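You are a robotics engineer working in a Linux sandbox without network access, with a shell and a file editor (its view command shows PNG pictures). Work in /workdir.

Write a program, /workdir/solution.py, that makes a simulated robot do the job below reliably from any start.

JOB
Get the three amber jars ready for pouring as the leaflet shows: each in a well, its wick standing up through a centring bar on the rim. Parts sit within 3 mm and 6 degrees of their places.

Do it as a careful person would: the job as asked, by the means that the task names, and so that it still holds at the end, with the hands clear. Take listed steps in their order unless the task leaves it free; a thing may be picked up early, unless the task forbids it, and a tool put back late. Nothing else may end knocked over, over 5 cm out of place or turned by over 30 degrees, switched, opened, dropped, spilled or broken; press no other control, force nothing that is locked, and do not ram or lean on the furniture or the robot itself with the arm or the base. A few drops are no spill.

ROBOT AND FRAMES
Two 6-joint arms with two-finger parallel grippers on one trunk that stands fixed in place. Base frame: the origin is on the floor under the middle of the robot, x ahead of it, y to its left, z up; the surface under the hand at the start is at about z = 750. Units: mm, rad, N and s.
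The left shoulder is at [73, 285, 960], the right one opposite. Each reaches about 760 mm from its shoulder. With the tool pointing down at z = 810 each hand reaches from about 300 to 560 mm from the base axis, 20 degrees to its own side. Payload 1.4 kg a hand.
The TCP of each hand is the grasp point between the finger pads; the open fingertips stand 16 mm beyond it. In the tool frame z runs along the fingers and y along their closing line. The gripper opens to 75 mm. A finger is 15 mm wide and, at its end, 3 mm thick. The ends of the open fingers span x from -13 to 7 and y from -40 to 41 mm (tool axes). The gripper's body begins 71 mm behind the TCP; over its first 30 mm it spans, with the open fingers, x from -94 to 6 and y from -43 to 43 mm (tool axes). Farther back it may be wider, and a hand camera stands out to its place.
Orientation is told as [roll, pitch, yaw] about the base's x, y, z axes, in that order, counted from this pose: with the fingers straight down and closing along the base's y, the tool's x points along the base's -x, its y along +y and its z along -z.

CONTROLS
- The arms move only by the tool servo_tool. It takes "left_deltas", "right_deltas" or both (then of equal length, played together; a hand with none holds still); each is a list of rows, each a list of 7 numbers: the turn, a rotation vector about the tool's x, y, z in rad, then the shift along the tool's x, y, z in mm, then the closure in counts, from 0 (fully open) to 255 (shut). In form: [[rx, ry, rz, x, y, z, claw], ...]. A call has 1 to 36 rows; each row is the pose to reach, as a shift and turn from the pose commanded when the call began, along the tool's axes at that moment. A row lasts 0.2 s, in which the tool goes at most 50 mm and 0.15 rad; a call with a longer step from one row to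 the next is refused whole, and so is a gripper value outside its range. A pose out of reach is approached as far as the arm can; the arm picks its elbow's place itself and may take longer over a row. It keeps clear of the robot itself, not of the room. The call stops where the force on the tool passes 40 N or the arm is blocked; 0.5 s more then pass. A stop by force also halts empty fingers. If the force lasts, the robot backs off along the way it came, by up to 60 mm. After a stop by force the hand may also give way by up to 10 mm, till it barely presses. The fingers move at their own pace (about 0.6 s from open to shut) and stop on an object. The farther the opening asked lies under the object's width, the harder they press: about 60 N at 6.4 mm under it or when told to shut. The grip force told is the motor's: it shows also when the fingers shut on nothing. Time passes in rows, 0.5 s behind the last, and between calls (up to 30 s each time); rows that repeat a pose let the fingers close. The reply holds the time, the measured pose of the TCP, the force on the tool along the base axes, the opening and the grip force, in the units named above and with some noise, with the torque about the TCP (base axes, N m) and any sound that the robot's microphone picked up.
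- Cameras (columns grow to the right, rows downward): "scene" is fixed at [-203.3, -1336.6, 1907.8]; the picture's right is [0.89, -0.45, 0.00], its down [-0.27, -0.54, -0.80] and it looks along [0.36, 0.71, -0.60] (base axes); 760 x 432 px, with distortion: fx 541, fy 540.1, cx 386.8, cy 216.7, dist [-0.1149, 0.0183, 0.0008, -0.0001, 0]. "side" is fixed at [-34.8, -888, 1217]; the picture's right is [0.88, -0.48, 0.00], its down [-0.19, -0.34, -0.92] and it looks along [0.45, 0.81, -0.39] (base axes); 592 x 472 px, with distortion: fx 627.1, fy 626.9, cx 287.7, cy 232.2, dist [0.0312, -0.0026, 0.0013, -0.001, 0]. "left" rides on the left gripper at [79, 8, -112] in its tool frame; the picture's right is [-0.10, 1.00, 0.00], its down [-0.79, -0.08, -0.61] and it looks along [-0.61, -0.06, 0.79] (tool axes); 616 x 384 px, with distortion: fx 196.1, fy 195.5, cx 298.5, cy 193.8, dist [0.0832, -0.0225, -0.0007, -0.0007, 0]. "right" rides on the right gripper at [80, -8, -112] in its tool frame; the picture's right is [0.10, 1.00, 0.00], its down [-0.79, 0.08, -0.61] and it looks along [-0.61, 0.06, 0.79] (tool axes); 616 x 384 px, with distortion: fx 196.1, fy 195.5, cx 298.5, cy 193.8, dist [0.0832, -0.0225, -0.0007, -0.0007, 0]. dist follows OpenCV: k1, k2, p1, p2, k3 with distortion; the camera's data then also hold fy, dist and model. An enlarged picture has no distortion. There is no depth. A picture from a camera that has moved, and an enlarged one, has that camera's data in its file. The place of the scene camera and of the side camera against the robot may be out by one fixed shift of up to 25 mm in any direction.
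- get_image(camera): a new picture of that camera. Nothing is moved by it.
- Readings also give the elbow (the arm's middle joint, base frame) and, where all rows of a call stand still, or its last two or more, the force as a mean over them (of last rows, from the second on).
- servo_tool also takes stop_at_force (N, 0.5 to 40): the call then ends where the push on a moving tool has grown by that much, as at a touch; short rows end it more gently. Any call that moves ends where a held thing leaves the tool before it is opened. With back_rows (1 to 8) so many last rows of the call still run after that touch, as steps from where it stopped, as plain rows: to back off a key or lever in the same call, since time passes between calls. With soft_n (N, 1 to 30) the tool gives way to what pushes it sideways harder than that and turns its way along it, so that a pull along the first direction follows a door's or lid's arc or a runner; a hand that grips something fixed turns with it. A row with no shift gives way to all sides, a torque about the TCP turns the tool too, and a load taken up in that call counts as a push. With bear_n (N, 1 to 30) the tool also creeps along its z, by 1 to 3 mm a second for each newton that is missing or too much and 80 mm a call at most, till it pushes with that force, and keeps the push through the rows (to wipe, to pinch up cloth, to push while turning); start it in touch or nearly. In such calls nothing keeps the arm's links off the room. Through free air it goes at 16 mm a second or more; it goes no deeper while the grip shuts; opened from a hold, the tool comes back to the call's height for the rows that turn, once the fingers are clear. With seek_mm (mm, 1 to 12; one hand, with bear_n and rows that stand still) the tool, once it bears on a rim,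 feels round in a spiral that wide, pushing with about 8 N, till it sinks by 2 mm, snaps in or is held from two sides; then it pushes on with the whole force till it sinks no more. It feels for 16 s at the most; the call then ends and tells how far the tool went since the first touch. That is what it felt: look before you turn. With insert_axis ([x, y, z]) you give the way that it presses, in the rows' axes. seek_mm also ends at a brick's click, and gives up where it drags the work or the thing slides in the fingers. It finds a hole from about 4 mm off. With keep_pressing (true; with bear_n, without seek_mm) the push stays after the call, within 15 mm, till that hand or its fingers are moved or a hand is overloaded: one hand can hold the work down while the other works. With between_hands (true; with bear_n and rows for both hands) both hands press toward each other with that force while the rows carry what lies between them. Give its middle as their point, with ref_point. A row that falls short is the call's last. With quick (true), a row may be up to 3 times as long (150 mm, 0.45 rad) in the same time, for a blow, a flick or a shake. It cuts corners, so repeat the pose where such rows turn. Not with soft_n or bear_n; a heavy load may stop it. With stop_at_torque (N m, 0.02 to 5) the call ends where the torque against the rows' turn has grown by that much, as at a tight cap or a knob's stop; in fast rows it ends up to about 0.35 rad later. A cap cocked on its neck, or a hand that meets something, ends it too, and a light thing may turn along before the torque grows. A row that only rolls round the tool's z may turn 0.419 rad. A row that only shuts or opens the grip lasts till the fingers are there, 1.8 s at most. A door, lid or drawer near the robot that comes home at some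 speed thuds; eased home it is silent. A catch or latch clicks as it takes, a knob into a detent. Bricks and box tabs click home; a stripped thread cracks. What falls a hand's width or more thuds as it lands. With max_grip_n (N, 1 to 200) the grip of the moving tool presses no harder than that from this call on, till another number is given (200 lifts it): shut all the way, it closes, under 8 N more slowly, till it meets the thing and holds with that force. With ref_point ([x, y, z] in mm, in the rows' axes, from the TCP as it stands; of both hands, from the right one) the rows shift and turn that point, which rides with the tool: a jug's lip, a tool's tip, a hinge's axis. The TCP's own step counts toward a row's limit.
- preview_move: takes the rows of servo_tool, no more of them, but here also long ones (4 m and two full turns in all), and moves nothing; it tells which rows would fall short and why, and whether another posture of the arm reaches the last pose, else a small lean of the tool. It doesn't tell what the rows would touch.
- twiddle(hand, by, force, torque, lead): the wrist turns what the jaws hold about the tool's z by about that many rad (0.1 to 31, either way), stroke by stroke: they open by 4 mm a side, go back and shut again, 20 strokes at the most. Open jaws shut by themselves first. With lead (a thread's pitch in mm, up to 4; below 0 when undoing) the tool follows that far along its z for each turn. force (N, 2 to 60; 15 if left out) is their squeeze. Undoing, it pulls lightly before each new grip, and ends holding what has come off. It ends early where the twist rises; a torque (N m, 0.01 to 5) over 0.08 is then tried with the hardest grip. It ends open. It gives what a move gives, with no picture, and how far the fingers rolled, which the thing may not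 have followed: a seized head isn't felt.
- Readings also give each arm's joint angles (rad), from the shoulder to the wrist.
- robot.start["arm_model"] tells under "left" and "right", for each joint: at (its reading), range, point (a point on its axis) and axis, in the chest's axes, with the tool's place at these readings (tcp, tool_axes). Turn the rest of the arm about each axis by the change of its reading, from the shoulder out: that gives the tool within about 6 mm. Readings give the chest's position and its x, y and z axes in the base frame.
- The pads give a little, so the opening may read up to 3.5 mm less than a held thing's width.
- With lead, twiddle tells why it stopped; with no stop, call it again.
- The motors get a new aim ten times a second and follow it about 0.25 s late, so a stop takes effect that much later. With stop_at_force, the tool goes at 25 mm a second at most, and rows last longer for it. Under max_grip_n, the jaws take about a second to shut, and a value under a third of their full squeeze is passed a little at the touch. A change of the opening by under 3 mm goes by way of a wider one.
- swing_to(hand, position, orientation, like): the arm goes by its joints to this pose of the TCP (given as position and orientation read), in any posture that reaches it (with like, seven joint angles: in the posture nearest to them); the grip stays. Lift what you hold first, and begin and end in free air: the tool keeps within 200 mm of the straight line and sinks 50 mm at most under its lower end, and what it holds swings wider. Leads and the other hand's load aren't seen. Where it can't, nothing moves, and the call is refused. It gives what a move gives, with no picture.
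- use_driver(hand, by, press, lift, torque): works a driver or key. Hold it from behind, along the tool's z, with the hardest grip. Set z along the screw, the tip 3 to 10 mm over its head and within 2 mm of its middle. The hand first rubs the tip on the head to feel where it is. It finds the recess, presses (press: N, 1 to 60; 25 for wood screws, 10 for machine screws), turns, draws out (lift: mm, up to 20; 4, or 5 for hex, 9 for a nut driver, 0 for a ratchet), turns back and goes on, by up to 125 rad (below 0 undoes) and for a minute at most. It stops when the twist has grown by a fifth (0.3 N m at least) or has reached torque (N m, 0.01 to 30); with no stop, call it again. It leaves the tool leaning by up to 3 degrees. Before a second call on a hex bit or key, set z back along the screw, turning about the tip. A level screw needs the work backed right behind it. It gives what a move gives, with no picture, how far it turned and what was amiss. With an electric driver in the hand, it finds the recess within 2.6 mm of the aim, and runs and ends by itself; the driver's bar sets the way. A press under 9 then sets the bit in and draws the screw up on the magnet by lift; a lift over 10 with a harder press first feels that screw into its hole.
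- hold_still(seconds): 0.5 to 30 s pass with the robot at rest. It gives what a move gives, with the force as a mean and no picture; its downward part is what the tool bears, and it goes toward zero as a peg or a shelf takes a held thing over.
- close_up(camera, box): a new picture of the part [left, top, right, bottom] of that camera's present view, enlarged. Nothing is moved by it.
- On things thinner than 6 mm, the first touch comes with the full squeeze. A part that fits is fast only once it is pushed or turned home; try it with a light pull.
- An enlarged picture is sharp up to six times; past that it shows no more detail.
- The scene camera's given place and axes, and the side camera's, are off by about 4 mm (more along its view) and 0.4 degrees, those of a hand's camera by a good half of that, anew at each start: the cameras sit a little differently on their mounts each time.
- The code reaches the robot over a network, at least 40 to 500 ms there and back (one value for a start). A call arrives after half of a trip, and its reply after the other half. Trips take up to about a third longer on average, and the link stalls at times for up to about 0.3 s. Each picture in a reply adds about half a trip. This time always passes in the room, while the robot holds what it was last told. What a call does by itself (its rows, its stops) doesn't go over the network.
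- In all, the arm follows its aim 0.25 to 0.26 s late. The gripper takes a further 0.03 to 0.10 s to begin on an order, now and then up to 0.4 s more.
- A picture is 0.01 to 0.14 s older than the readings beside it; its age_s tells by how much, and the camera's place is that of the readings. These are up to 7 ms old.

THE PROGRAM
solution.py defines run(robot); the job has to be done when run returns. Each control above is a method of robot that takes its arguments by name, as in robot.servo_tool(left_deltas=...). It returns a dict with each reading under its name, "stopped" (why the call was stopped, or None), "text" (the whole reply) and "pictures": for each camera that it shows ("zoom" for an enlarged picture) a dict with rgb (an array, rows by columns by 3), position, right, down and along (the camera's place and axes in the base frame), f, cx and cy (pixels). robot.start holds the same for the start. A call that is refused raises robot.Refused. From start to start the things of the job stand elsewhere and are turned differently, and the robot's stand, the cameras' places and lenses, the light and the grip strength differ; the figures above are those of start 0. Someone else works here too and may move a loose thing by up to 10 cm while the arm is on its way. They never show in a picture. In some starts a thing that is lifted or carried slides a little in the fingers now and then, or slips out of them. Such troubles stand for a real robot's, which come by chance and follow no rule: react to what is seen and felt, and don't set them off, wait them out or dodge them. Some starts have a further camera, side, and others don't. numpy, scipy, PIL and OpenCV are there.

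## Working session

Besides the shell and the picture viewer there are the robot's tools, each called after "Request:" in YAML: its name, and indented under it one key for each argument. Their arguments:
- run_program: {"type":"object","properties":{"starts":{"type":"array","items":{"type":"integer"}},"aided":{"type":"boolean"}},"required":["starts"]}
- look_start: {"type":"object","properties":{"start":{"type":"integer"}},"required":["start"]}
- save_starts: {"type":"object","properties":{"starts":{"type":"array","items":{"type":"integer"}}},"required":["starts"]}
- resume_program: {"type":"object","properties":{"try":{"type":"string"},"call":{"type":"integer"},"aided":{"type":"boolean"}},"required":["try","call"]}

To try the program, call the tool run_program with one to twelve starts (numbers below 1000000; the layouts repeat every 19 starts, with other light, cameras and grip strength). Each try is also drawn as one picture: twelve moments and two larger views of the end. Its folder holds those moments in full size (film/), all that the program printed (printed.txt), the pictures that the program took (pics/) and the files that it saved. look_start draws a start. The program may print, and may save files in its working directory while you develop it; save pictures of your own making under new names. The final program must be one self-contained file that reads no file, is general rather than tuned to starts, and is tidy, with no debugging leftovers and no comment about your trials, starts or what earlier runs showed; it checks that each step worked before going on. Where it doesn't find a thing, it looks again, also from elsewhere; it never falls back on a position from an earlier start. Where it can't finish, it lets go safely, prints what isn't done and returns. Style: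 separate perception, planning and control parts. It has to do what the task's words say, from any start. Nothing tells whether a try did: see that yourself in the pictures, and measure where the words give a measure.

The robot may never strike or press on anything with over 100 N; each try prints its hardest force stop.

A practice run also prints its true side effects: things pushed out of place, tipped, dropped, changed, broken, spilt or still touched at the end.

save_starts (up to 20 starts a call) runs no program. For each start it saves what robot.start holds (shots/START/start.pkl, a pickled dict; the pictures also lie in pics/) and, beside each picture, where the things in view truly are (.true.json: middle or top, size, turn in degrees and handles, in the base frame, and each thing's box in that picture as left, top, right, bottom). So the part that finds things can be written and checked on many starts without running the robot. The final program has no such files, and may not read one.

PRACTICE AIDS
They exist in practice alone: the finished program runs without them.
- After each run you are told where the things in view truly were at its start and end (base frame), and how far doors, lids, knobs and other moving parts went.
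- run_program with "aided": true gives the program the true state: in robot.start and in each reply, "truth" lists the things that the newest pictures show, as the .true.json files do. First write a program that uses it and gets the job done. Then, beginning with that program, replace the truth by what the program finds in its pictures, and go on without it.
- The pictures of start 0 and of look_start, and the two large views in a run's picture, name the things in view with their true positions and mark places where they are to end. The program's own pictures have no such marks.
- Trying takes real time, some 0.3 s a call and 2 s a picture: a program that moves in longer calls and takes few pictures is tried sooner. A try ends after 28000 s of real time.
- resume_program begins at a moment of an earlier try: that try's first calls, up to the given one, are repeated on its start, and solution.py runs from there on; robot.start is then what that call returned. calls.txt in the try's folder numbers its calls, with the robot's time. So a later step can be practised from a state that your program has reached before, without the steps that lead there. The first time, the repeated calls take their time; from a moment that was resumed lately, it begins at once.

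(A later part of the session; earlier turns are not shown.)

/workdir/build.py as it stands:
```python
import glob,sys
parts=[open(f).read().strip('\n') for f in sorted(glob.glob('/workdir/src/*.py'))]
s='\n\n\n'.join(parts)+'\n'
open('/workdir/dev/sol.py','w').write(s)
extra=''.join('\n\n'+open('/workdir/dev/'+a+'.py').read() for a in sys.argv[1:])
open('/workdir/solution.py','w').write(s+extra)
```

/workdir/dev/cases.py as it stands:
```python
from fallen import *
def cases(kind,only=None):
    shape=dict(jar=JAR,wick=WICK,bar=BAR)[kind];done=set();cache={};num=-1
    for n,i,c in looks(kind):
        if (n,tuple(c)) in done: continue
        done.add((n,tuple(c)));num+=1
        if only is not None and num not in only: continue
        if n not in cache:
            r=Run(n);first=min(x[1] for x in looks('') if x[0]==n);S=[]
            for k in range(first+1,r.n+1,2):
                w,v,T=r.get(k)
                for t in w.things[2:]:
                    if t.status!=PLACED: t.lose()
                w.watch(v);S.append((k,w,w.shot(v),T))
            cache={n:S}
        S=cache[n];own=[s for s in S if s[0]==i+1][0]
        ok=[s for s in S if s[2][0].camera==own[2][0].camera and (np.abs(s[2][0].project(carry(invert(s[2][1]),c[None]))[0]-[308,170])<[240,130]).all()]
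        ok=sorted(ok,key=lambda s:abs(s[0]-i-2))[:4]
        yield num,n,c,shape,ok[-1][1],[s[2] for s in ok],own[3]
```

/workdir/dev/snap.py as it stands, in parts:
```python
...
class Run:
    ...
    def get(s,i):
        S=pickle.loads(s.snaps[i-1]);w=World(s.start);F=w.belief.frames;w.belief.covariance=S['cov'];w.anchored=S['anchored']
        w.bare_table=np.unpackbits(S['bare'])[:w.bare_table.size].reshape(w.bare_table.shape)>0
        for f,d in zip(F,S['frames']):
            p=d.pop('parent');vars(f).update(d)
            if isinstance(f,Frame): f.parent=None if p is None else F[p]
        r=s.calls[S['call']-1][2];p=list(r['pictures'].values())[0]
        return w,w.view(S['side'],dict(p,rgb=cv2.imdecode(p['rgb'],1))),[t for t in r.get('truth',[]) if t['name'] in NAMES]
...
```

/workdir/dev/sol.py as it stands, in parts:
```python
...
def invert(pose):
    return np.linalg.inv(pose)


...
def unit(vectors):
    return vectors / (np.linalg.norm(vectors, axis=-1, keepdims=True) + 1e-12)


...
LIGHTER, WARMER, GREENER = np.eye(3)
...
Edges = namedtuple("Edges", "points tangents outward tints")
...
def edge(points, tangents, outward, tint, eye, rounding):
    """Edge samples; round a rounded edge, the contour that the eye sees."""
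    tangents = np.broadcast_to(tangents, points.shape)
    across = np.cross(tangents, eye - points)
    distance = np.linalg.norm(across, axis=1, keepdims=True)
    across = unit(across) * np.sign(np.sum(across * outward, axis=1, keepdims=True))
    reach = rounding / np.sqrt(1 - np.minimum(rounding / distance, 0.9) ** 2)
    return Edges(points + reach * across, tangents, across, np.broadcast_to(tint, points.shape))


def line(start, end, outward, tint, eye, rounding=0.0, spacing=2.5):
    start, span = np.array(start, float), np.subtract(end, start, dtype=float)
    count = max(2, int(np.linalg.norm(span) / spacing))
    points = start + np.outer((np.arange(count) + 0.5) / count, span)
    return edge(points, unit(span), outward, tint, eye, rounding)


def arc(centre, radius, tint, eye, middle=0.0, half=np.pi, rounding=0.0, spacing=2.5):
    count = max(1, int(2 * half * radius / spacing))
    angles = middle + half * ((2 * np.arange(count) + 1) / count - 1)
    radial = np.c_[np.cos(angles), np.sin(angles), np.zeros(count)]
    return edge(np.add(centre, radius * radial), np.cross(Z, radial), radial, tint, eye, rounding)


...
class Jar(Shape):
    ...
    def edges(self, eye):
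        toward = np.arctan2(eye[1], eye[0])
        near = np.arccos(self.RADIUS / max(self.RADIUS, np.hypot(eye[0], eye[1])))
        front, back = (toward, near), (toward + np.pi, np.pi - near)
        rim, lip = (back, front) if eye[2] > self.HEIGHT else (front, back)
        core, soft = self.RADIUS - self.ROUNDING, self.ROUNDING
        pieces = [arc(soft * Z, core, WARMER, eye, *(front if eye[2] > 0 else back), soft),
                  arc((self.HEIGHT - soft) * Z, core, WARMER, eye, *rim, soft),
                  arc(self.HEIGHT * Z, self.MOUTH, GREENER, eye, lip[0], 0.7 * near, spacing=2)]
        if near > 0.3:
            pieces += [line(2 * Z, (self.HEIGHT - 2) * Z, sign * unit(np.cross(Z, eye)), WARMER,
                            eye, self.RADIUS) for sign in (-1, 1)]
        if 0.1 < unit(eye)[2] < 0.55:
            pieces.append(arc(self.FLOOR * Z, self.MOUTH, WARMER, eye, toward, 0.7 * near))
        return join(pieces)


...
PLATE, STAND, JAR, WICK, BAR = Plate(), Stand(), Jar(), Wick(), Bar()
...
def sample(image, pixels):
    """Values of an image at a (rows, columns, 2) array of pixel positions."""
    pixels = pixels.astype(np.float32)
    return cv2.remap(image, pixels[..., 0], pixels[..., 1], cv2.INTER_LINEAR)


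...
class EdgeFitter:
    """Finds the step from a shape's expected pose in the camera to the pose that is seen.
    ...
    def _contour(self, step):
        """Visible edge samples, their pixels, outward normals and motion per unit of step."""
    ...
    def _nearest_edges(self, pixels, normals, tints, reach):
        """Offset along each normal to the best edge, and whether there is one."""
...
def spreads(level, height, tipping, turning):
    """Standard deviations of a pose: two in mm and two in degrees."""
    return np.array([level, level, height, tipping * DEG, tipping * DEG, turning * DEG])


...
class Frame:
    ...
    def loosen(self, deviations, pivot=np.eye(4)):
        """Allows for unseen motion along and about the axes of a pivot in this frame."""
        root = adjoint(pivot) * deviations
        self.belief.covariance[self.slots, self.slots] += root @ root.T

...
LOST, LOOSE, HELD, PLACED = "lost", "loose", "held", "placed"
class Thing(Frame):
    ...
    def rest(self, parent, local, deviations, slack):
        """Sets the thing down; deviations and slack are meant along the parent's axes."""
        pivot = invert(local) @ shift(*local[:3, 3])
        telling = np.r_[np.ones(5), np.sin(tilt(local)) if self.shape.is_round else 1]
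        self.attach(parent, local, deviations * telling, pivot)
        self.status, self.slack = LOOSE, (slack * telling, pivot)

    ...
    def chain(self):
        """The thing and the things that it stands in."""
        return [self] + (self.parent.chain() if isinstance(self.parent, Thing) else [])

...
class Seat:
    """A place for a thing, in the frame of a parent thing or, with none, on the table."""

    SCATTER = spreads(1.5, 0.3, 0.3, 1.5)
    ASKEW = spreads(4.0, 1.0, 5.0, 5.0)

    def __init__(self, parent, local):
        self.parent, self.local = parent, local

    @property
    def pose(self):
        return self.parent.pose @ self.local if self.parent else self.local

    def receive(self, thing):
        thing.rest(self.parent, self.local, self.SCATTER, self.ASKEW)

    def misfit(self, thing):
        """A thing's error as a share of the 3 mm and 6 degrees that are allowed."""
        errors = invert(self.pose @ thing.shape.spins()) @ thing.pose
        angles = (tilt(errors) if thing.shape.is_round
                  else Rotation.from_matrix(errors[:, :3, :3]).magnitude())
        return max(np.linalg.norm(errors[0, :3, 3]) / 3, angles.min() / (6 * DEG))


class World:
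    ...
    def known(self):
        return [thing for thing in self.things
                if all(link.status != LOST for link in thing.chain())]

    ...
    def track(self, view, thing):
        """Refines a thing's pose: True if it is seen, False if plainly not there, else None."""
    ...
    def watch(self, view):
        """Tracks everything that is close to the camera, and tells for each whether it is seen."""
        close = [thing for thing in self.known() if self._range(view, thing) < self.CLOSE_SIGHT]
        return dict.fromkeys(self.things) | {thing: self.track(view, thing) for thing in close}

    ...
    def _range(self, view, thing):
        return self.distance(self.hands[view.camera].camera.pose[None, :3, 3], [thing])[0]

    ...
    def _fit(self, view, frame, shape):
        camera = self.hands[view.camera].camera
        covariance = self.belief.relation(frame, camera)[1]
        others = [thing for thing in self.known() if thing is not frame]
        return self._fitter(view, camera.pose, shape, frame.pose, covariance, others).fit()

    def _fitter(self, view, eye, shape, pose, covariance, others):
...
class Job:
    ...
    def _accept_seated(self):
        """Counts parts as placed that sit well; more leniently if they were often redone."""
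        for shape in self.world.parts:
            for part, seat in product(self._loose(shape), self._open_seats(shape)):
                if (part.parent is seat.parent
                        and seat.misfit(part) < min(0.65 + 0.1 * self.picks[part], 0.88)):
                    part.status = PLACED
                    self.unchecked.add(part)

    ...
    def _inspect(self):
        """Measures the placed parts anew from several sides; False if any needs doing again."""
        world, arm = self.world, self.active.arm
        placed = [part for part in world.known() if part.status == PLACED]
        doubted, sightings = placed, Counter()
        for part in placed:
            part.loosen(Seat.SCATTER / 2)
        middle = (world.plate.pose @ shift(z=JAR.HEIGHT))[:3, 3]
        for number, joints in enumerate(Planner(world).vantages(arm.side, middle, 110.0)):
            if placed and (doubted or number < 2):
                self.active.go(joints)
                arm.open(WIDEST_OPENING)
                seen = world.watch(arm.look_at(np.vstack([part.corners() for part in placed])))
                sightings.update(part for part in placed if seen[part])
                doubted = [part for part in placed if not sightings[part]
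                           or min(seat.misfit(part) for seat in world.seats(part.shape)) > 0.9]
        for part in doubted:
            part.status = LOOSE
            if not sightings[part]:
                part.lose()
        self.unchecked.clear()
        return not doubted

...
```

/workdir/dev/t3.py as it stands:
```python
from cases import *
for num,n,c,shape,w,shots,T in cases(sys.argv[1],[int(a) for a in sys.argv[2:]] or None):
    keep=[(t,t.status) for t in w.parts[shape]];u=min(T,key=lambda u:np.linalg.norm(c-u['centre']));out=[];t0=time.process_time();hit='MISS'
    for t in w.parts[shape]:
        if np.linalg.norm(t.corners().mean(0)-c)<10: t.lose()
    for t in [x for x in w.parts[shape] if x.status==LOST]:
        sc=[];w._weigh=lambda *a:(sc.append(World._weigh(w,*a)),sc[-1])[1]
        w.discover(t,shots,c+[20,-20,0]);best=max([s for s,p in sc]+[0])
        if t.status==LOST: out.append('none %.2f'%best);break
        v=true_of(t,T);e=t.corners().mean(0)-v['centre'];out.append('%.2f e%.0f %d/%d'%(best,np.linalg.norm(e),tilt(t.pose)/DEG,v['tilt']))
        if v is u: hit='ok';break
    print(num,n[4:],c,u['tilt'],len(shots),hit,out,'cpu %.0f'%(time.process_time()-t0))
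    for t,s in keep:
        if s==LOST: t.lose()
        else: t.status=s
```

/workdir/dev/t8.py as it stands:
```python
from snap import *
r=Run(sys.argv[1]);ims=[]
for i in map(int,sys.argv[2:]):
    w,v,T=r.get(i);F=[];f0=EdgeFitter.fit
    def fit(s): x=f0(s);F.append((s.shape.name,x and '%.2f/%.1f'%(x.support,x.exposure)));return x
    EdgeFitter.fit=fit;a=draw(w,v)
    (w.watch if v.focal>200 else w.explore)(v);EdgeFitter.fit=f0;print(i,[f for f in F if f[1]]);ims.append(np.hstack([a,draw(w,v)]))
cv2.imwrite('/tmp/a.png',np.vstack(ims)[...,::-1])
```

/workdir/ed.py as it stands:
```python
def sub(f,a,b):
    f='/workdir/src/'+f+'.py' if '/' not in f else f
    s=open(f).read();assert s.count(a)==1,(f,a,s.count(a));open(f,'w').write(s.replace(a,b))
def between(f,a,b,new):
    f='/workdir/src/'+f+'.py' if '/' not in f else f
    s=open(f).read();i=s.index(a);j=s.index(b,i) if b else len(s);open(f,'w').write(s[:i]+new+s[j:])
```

View /tmp/a.png

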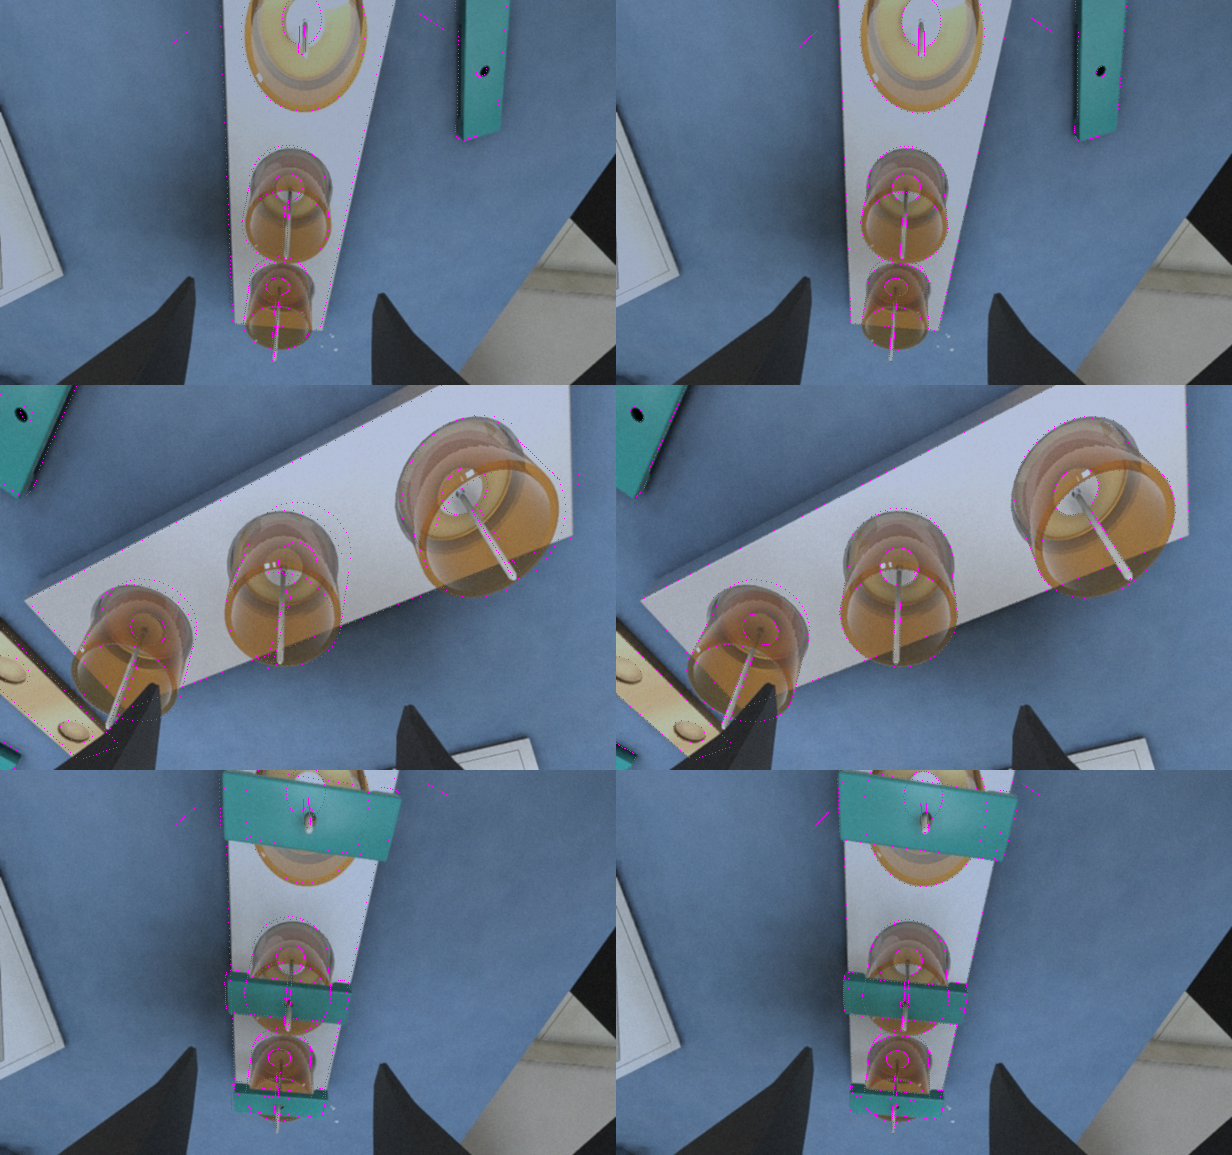

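```bash
cd /workdir/dev && cat > t9.py <<'EOF'
from snap import *
r=Run(sys.argv[1]);w,v,T=r.get(int(sys.argv[2]));t=eval('w.'+sys.argv[3]);w.track(v,w.plate)
S=[];f0=EdgeFitter.fit
def fit(s): x=f0(s);S.append((s,x));return x
EdgeFitter.fit=fit;w._fit(v,t,t.shape);s,x=S[0];e,px,nm,_=s._contour(x.step);off,fd=s._nearest_edges(px,nm,e.tints,2.5)
print(x.support,x.exposure,x.step,invert(s.pose)[:3,3]);k=6
im=cv2.resize(np.clip(v.rgb,0,255).astype(np.uint8),None,fx=k,fy=k,interpolation=cv2.INTER_CUBIC)
for p,n,o,f in zip(px,nm,off,fd):
    cv2.circle(im,tuple(((p+.5)*k).astype(int)),2,(255,0,255),-1)
    if f: cv2.circle(im,tuple(((p+o*n+.5)*k).astype(int)),2,(0,255,0),-1)
lo=np.maximum((px.min(0)-15)*k,0).astype(int);hi=((px.max(0)+15)*k).astype(int)
cv2.imwrite('/tmp/a.png',im[lo[1]:hi[1],lo[0]:hi[0],::-1])
EOF
python t9.py 013_start24 75 'jars[0]'
```

```text
0.5 0.75 [-0.1  0.  -0.1 -0.  -0.  -0. ] [ 28.6   4.8 252.3]
```

View /tmp/a.png

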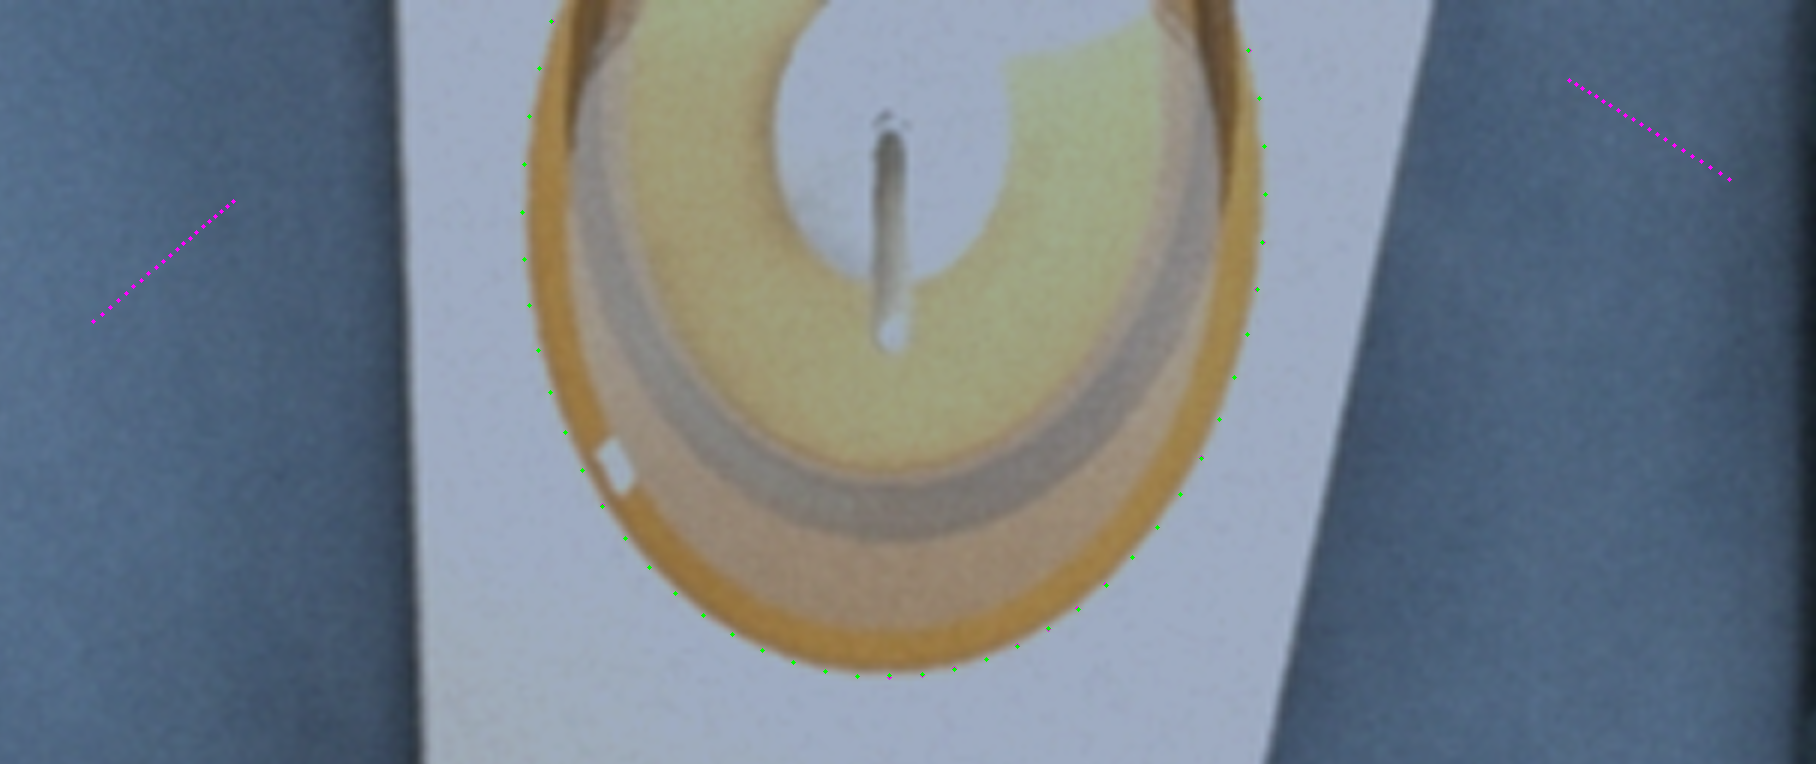

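```bash
cd /workdir && cat > /tmp/e.py <<'EOF'
from ed import *
between('b_shapes','    across = np.cross(tangents, eye - points)','def line','''    across = np.cross(tangents, eye - points)
    toward = unit(np.cross(across, tangents))
    sine = np.minimum(rounding / np.linalg.norm(across, axis=1, keepdims=True), 1)
    across = unit(across) * np.sign(np.sum(across * outward, axis=1, keepdims=True))
    points = points + rounding * (np.sqrt(1 - sine ** 2) * across + sine * toward)
    return Edges(points, tangents, across, np.broadcast_to(tint, points.shape))


''')
sub('f_world','''        thing.rest(self.parent, self.local, self.SCATTER, self.ASKEW)
''','''        thing.rest(self.parent, self.local, self.SCATTER, self.ASKEW)

    def approve(self, thing):
        thing.status, thing.slack = PLACED, (self.PLAY[thing.shape], np.eye(4))
''')
sub('f_world','''    ASKEW = spreads(4.0, 1.0, 5.0, 5.0)
''','''    ASKEW = spreads(4.0, 1.0, 5.0, 5.0)
    PLAY = {JAR: spreads(0.8, 0.0, 0.0, 0.0), WICK: spreads(4.0, 1.0, 5.0, 0.0), BAR: ASKEW}
''')
sub('j_job','''                    part.status = PLACED
''','''                    seat.approve(part)
''')
sub('j_job','part.loosen(Seat.SCATTER / 2)','part.loosen(Seat.PLAY[part.shape] * [0.2, 0.2, 0.1, 0.03, 0.03, 0.15])')
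EOF
python /tmp/e.py && python build.py hook && cd dev && python t8.py 013_start24 75 76 106 20 30 && python t3.py jar | cut -c1-110
```

```text
75 [('cooling plate', '1.00/0.6'), ('jar', '1.00/0.4'), ('jar', '0.93/0.8'), ('jar', '0.80/0.8'), ('jar', '0.83/0.9'), ('centring bar', '0.96/0.8'), ('wick', '0.90/0.9'), ('wick', '1.00/0.7'), ('wick', '1.00/0.5')]
76 [('cooling plate', '1.00/0.6'), ('jar', '0.91/0.7'), ('jar', '0.76/0.8'), ('jar', '0.75/0.9'), ('jar', '0.32/0.8'), ('jar', '0.80/0.8'), ('centring bar', '0.87/0.4'), ('centring bar', '0.73/0.4'), ('wick', '1.00/0.5'), ('wick', '1.00/0.7'), ('wick', '1.00/0.8')]
106 [('cooling plate', '0.98/0.4'), ('jar', '1.00/0.2'), ('jar', '0.76/0.5'), ('jar', '0.77/0.4'), ('jar', '0.63/0.5'), ('jar', '0.74/0.4'), ('centring bar', '0.72/0.9'), ('centring bar', '1.00/0.9'), ('centring bar', '0.97/0.9'), ('centring bar', '0.77/0.9'), ('centring bar', '0.94/0.9'), ('wick', '1.00/0.3'), ('wick', '0.94/0.4'), ('wick', '1.00/0.3')]
20 [('cooling plate', '1.00/0.2'), ('jar', '0.82/1.0'), ('jar', '0.82/1.0'), ('jar', '0.98/1.0')]
30 [('cooling plate', '0.93/0.4'), ('wick stand', '0.94/0.3'), ('jar', '1.00/0.2'), ('jar', '0.89/0.5')]
0 start0 [414. -12. 791.] 0 2 ok ['0.87 e2 0/0'] cpu 13
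1 start0 [324. 129. 779.] 0 2 ok ['0.84 e3 0/0'] cpu 17
2 start0 [576. 215. 779.] 0 2 ok ['0.93 e1 0/0'] cpu 12
3 start1 [415. 240. 779.] 0 2 ok ['0.92 e4 0/0'] cpu 11
4 start1 [762. 215. 776.] 90 1 MISS ['none 0.00'] cpu 20
5 start1 [515. -50. 791.] 0 4 MISS ['none 0.00'] cpu 15
6 start2 [367. 161. 775.] 90 2 ok ['0.84 e3 90/90'] cpu 11
7 start2 [ 414. -100.  791.] 0 4 ok ['0.89 e2 0/0'] cpu 20
8 start2 [535. -20. 779.] 0 2 ok ['0.91 e2 0/0'] cpu 6
9 start4 [330. 227. 775.] 90 3 ok ['0.91 e3 90/90'] cpu 23
10 start4 [347. 134. 775.] 90 3 ok ['0.92 e4 90/90', '0.81 e6 90/90'] cpu 44
11 start4 [464. -49. 791.] 0 4 MISS ['none 0.00'] cpu 9
12 start5 [595.   8. 779.] 0 2 ok ['0.86 e2 0/0'] cpu 17
13 start5 [571. 203. 779.] 0 2 ok ['0.92 e1 0/0'] cpu 11
14 start5 [465.  39. 791.] 0 2 ok ['0.91 e3 0/0', '0.82 e2 0/0'] cpu 28
15 start7 [571. 191. 779.] 0 2 ok ['0.91 e2 0/0'] cpu 11
16 start7 [371. 259. 775.] 90 2 ok ['0.82 e3 90/90'] cpu 15
17 start7 [ 366. -138.  791.] 0 4 MISS ['none 0.00'] cpu 21
18 start9 [543.  61. 776.] 90 2 ok ['0.85 e3 89/90'] cpu 6
19 start9 [534. -66. 779.] 180 4 ok ['0.94 e2 90/90', '0.78 e3 178/180'] cpu 28
20 start9 [466. -51. 791.] 0 4 MISS ['0.90 e3 90/90', 'none 0.67'] cpu 38
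```

```bash
cd /workdir/dev && python t9.py 013_start24 74 'jars[0]' && cp /tmp/a.png /tmp/a1.png && python t9.py 013_start24 74 'jars[2]' && cp /tmp/a.png /tmp/a2.png && python t9.py 013_start24 20 'jars[1]' && cp /tmp/a.png /tmp/a3.png && python - <<'EOF'
import cv2,numpy as np
I=[cv2.imread('/tmp/a%d.png'%i) for i in (1,2,3)]
cv2.imwrite('/tmp/a.png',np.hstack([cv2.resize(i,None,fx=620/i.shape[0],fy=620/i.shape[0]) for i in I]))
EOF
```

```text
0.6981132075471698 0.848 [0.4 0.  0.1 0.  0.  0. ] [-25.1 -97.9 252.8]
0.7289719626168224 0.8492063492063492 [ 0.1  0.2  0.1 -0.   0.   0. ] [ 62.6 -97.9 252.5]Traceback (most recent call last):
  File "/workdir/dev/t9.py", line 5, in <module>
    EdgeFitter.fit=fit;w._fit(v,t,t.shape);s,x=S[0];e,px,nm,_=s._contour(x.step);off,fd=s._nearest_edges(px,nm,e.tints,2.5)
                                                                         ^^^^^^
AttributeError: 'NoneType' object has no attribute 'step'
```

View /tmp/a.png

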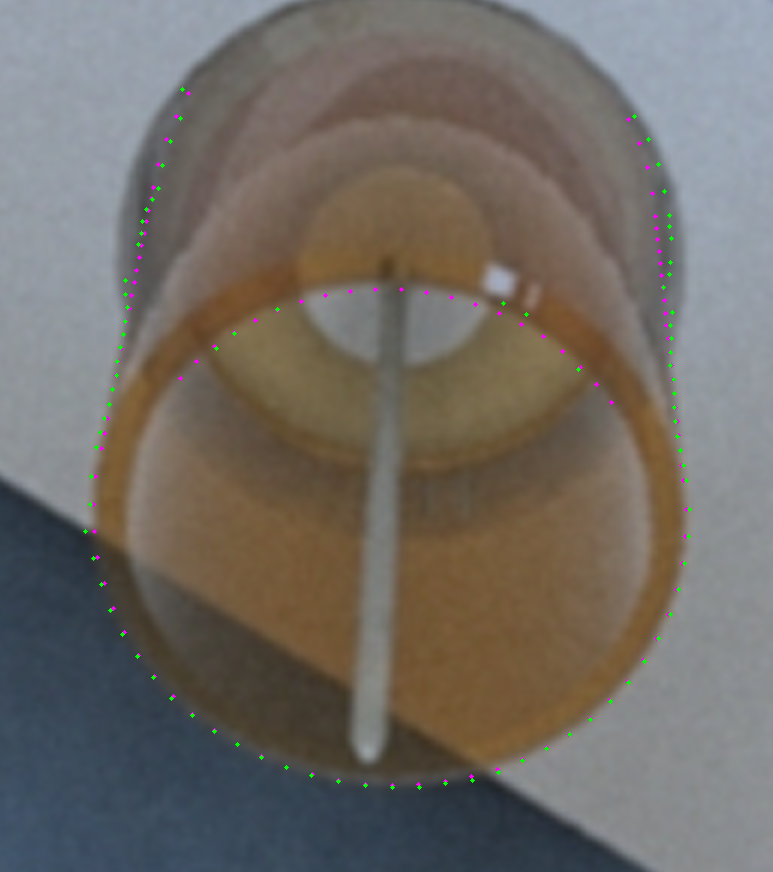

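```bash
cd /workdir/dev && cat > t10.py <<'EOF'
from snap import *
import sol
D={}
for name in sys.argv[1:]:
    r=Run(name)
    for i in range(11,r.n+1,2):
        w,v,T=r.get(i)
        if v.focal<200: continue
        w.watch(v)
        for t in w.jars:
            if t.status==LOST or w._range(v,t)>300: continue
            cam=w.hands[v.camera].camera.pose;f=w._fitter(v,cam,JAR,t.pose,np.eye(6),[x for x in w.known() if x is not t])
            e,px,nm,_=f._contour(np.zeros(6));lip=(e.tints[:,2]>0)
            if lip.sum()<8: continue
            o=np.arange(-4,4.1,1);P=sample(v.features,px[lip,None]+o[:,None]*nm[lip,None]).astype(float);P[...,0]=np.log(P[...,0])
            D.setdefault((name,t.status),[]).append(P-P[:,-2:-1])
np.set_printoptions(precision=2)
for k,a in D.items():
    a=np.vstack(a);d=a[:,2]-a[:,7];print(k,len(a),'L',np.percentile(d[:,0],[10,50,90]),'W',np.percentile(d[:,1],[10,50,90]),'G',np.percentile(d[:,2],[10,50,90]),'Wprof',np.median(a[...,1],0))
EOF
python t10.py 013_start24 > /tmp/w.txt & python t10.py 013_start30 ; wait; cat /tmp/w.txt
```

```text
('013_start30', 'loose') 93 L [-0.33 -0.08  0.02] W [-0.12  0.03  0.2 ] G [0.1  0.13 0.17] Wprof [ 0.05  0.04  0.03  0.01 -0.04 -0.06 -0.07  0.    0.13]
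('013_start30', 'held') 171 L [-0.14  0.05  0.21] W [-0.15 -0.1   0.18] G [0.1  0.15 0.26] Wprof [-0.09 -0.09 -0.1  -0.1  -0.08 -0.05 -0.02  0.    0.01]
('013_start30', 'placed') 549 L [-0.14  0.05  0.19] W [-0.28 -0.08  0.19] G [0.03 0.14 0.23] Wprof [-0.07 -0.07 -0.08 -0.1  -0.13 -0.14 -0.09  0.    0.08]
('013_start24', 'loose') 106 L [-0.31 -0.12  0.05] W [-0.09  0.09  0.24] G [0.08 0.13 0.17] Wprof [ 0.1   0.1   0.09  0.05 -0.   -0.05 -0.06  0.    0.12]
('013_start24', 'held') 215 L [-0.05  0.08  0.2 ] W [-0.15 -0.08  0.02] G [0.12 0.18 0.27] Wprof [-0.07 -0.07 -0.08 -0.07 -0.05 -0.02 -0.01  0.    0.01]
('013_start24', 'placed') 962 L [-0.1   0.08  0.24] W [-0.41 -0.11  0.17] G [-0.03  0.12  0.23] Wprof [-0.1  -0.1  -0.11 -0.11 -0.12 -0.12 -0.07  0.    0.07]
```

```bash
cd /workdir && cat > /tmp/e.py <<'EOF'
from ed import *
sub('j_job','sightings.update(part for part in placed if seen[part])','sightings.update(link for part in placed if seen[part] for link in part.chain())')
sub('b_shapes','arc(self.HEIGHT * Z, self.MOUTH, GREENER, eye, lip[0], 0.7 * near, spacing=2)]','arc(self.HEIGHT * Z, self.MOUTH, GREENER + LIGHTER / 8, eye, lip[0], 0.7 * near)]')
EOF
python /tmp/e.py && python build.py hook; cp -r src /tmp/src_015
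```

```text
(no output)
```

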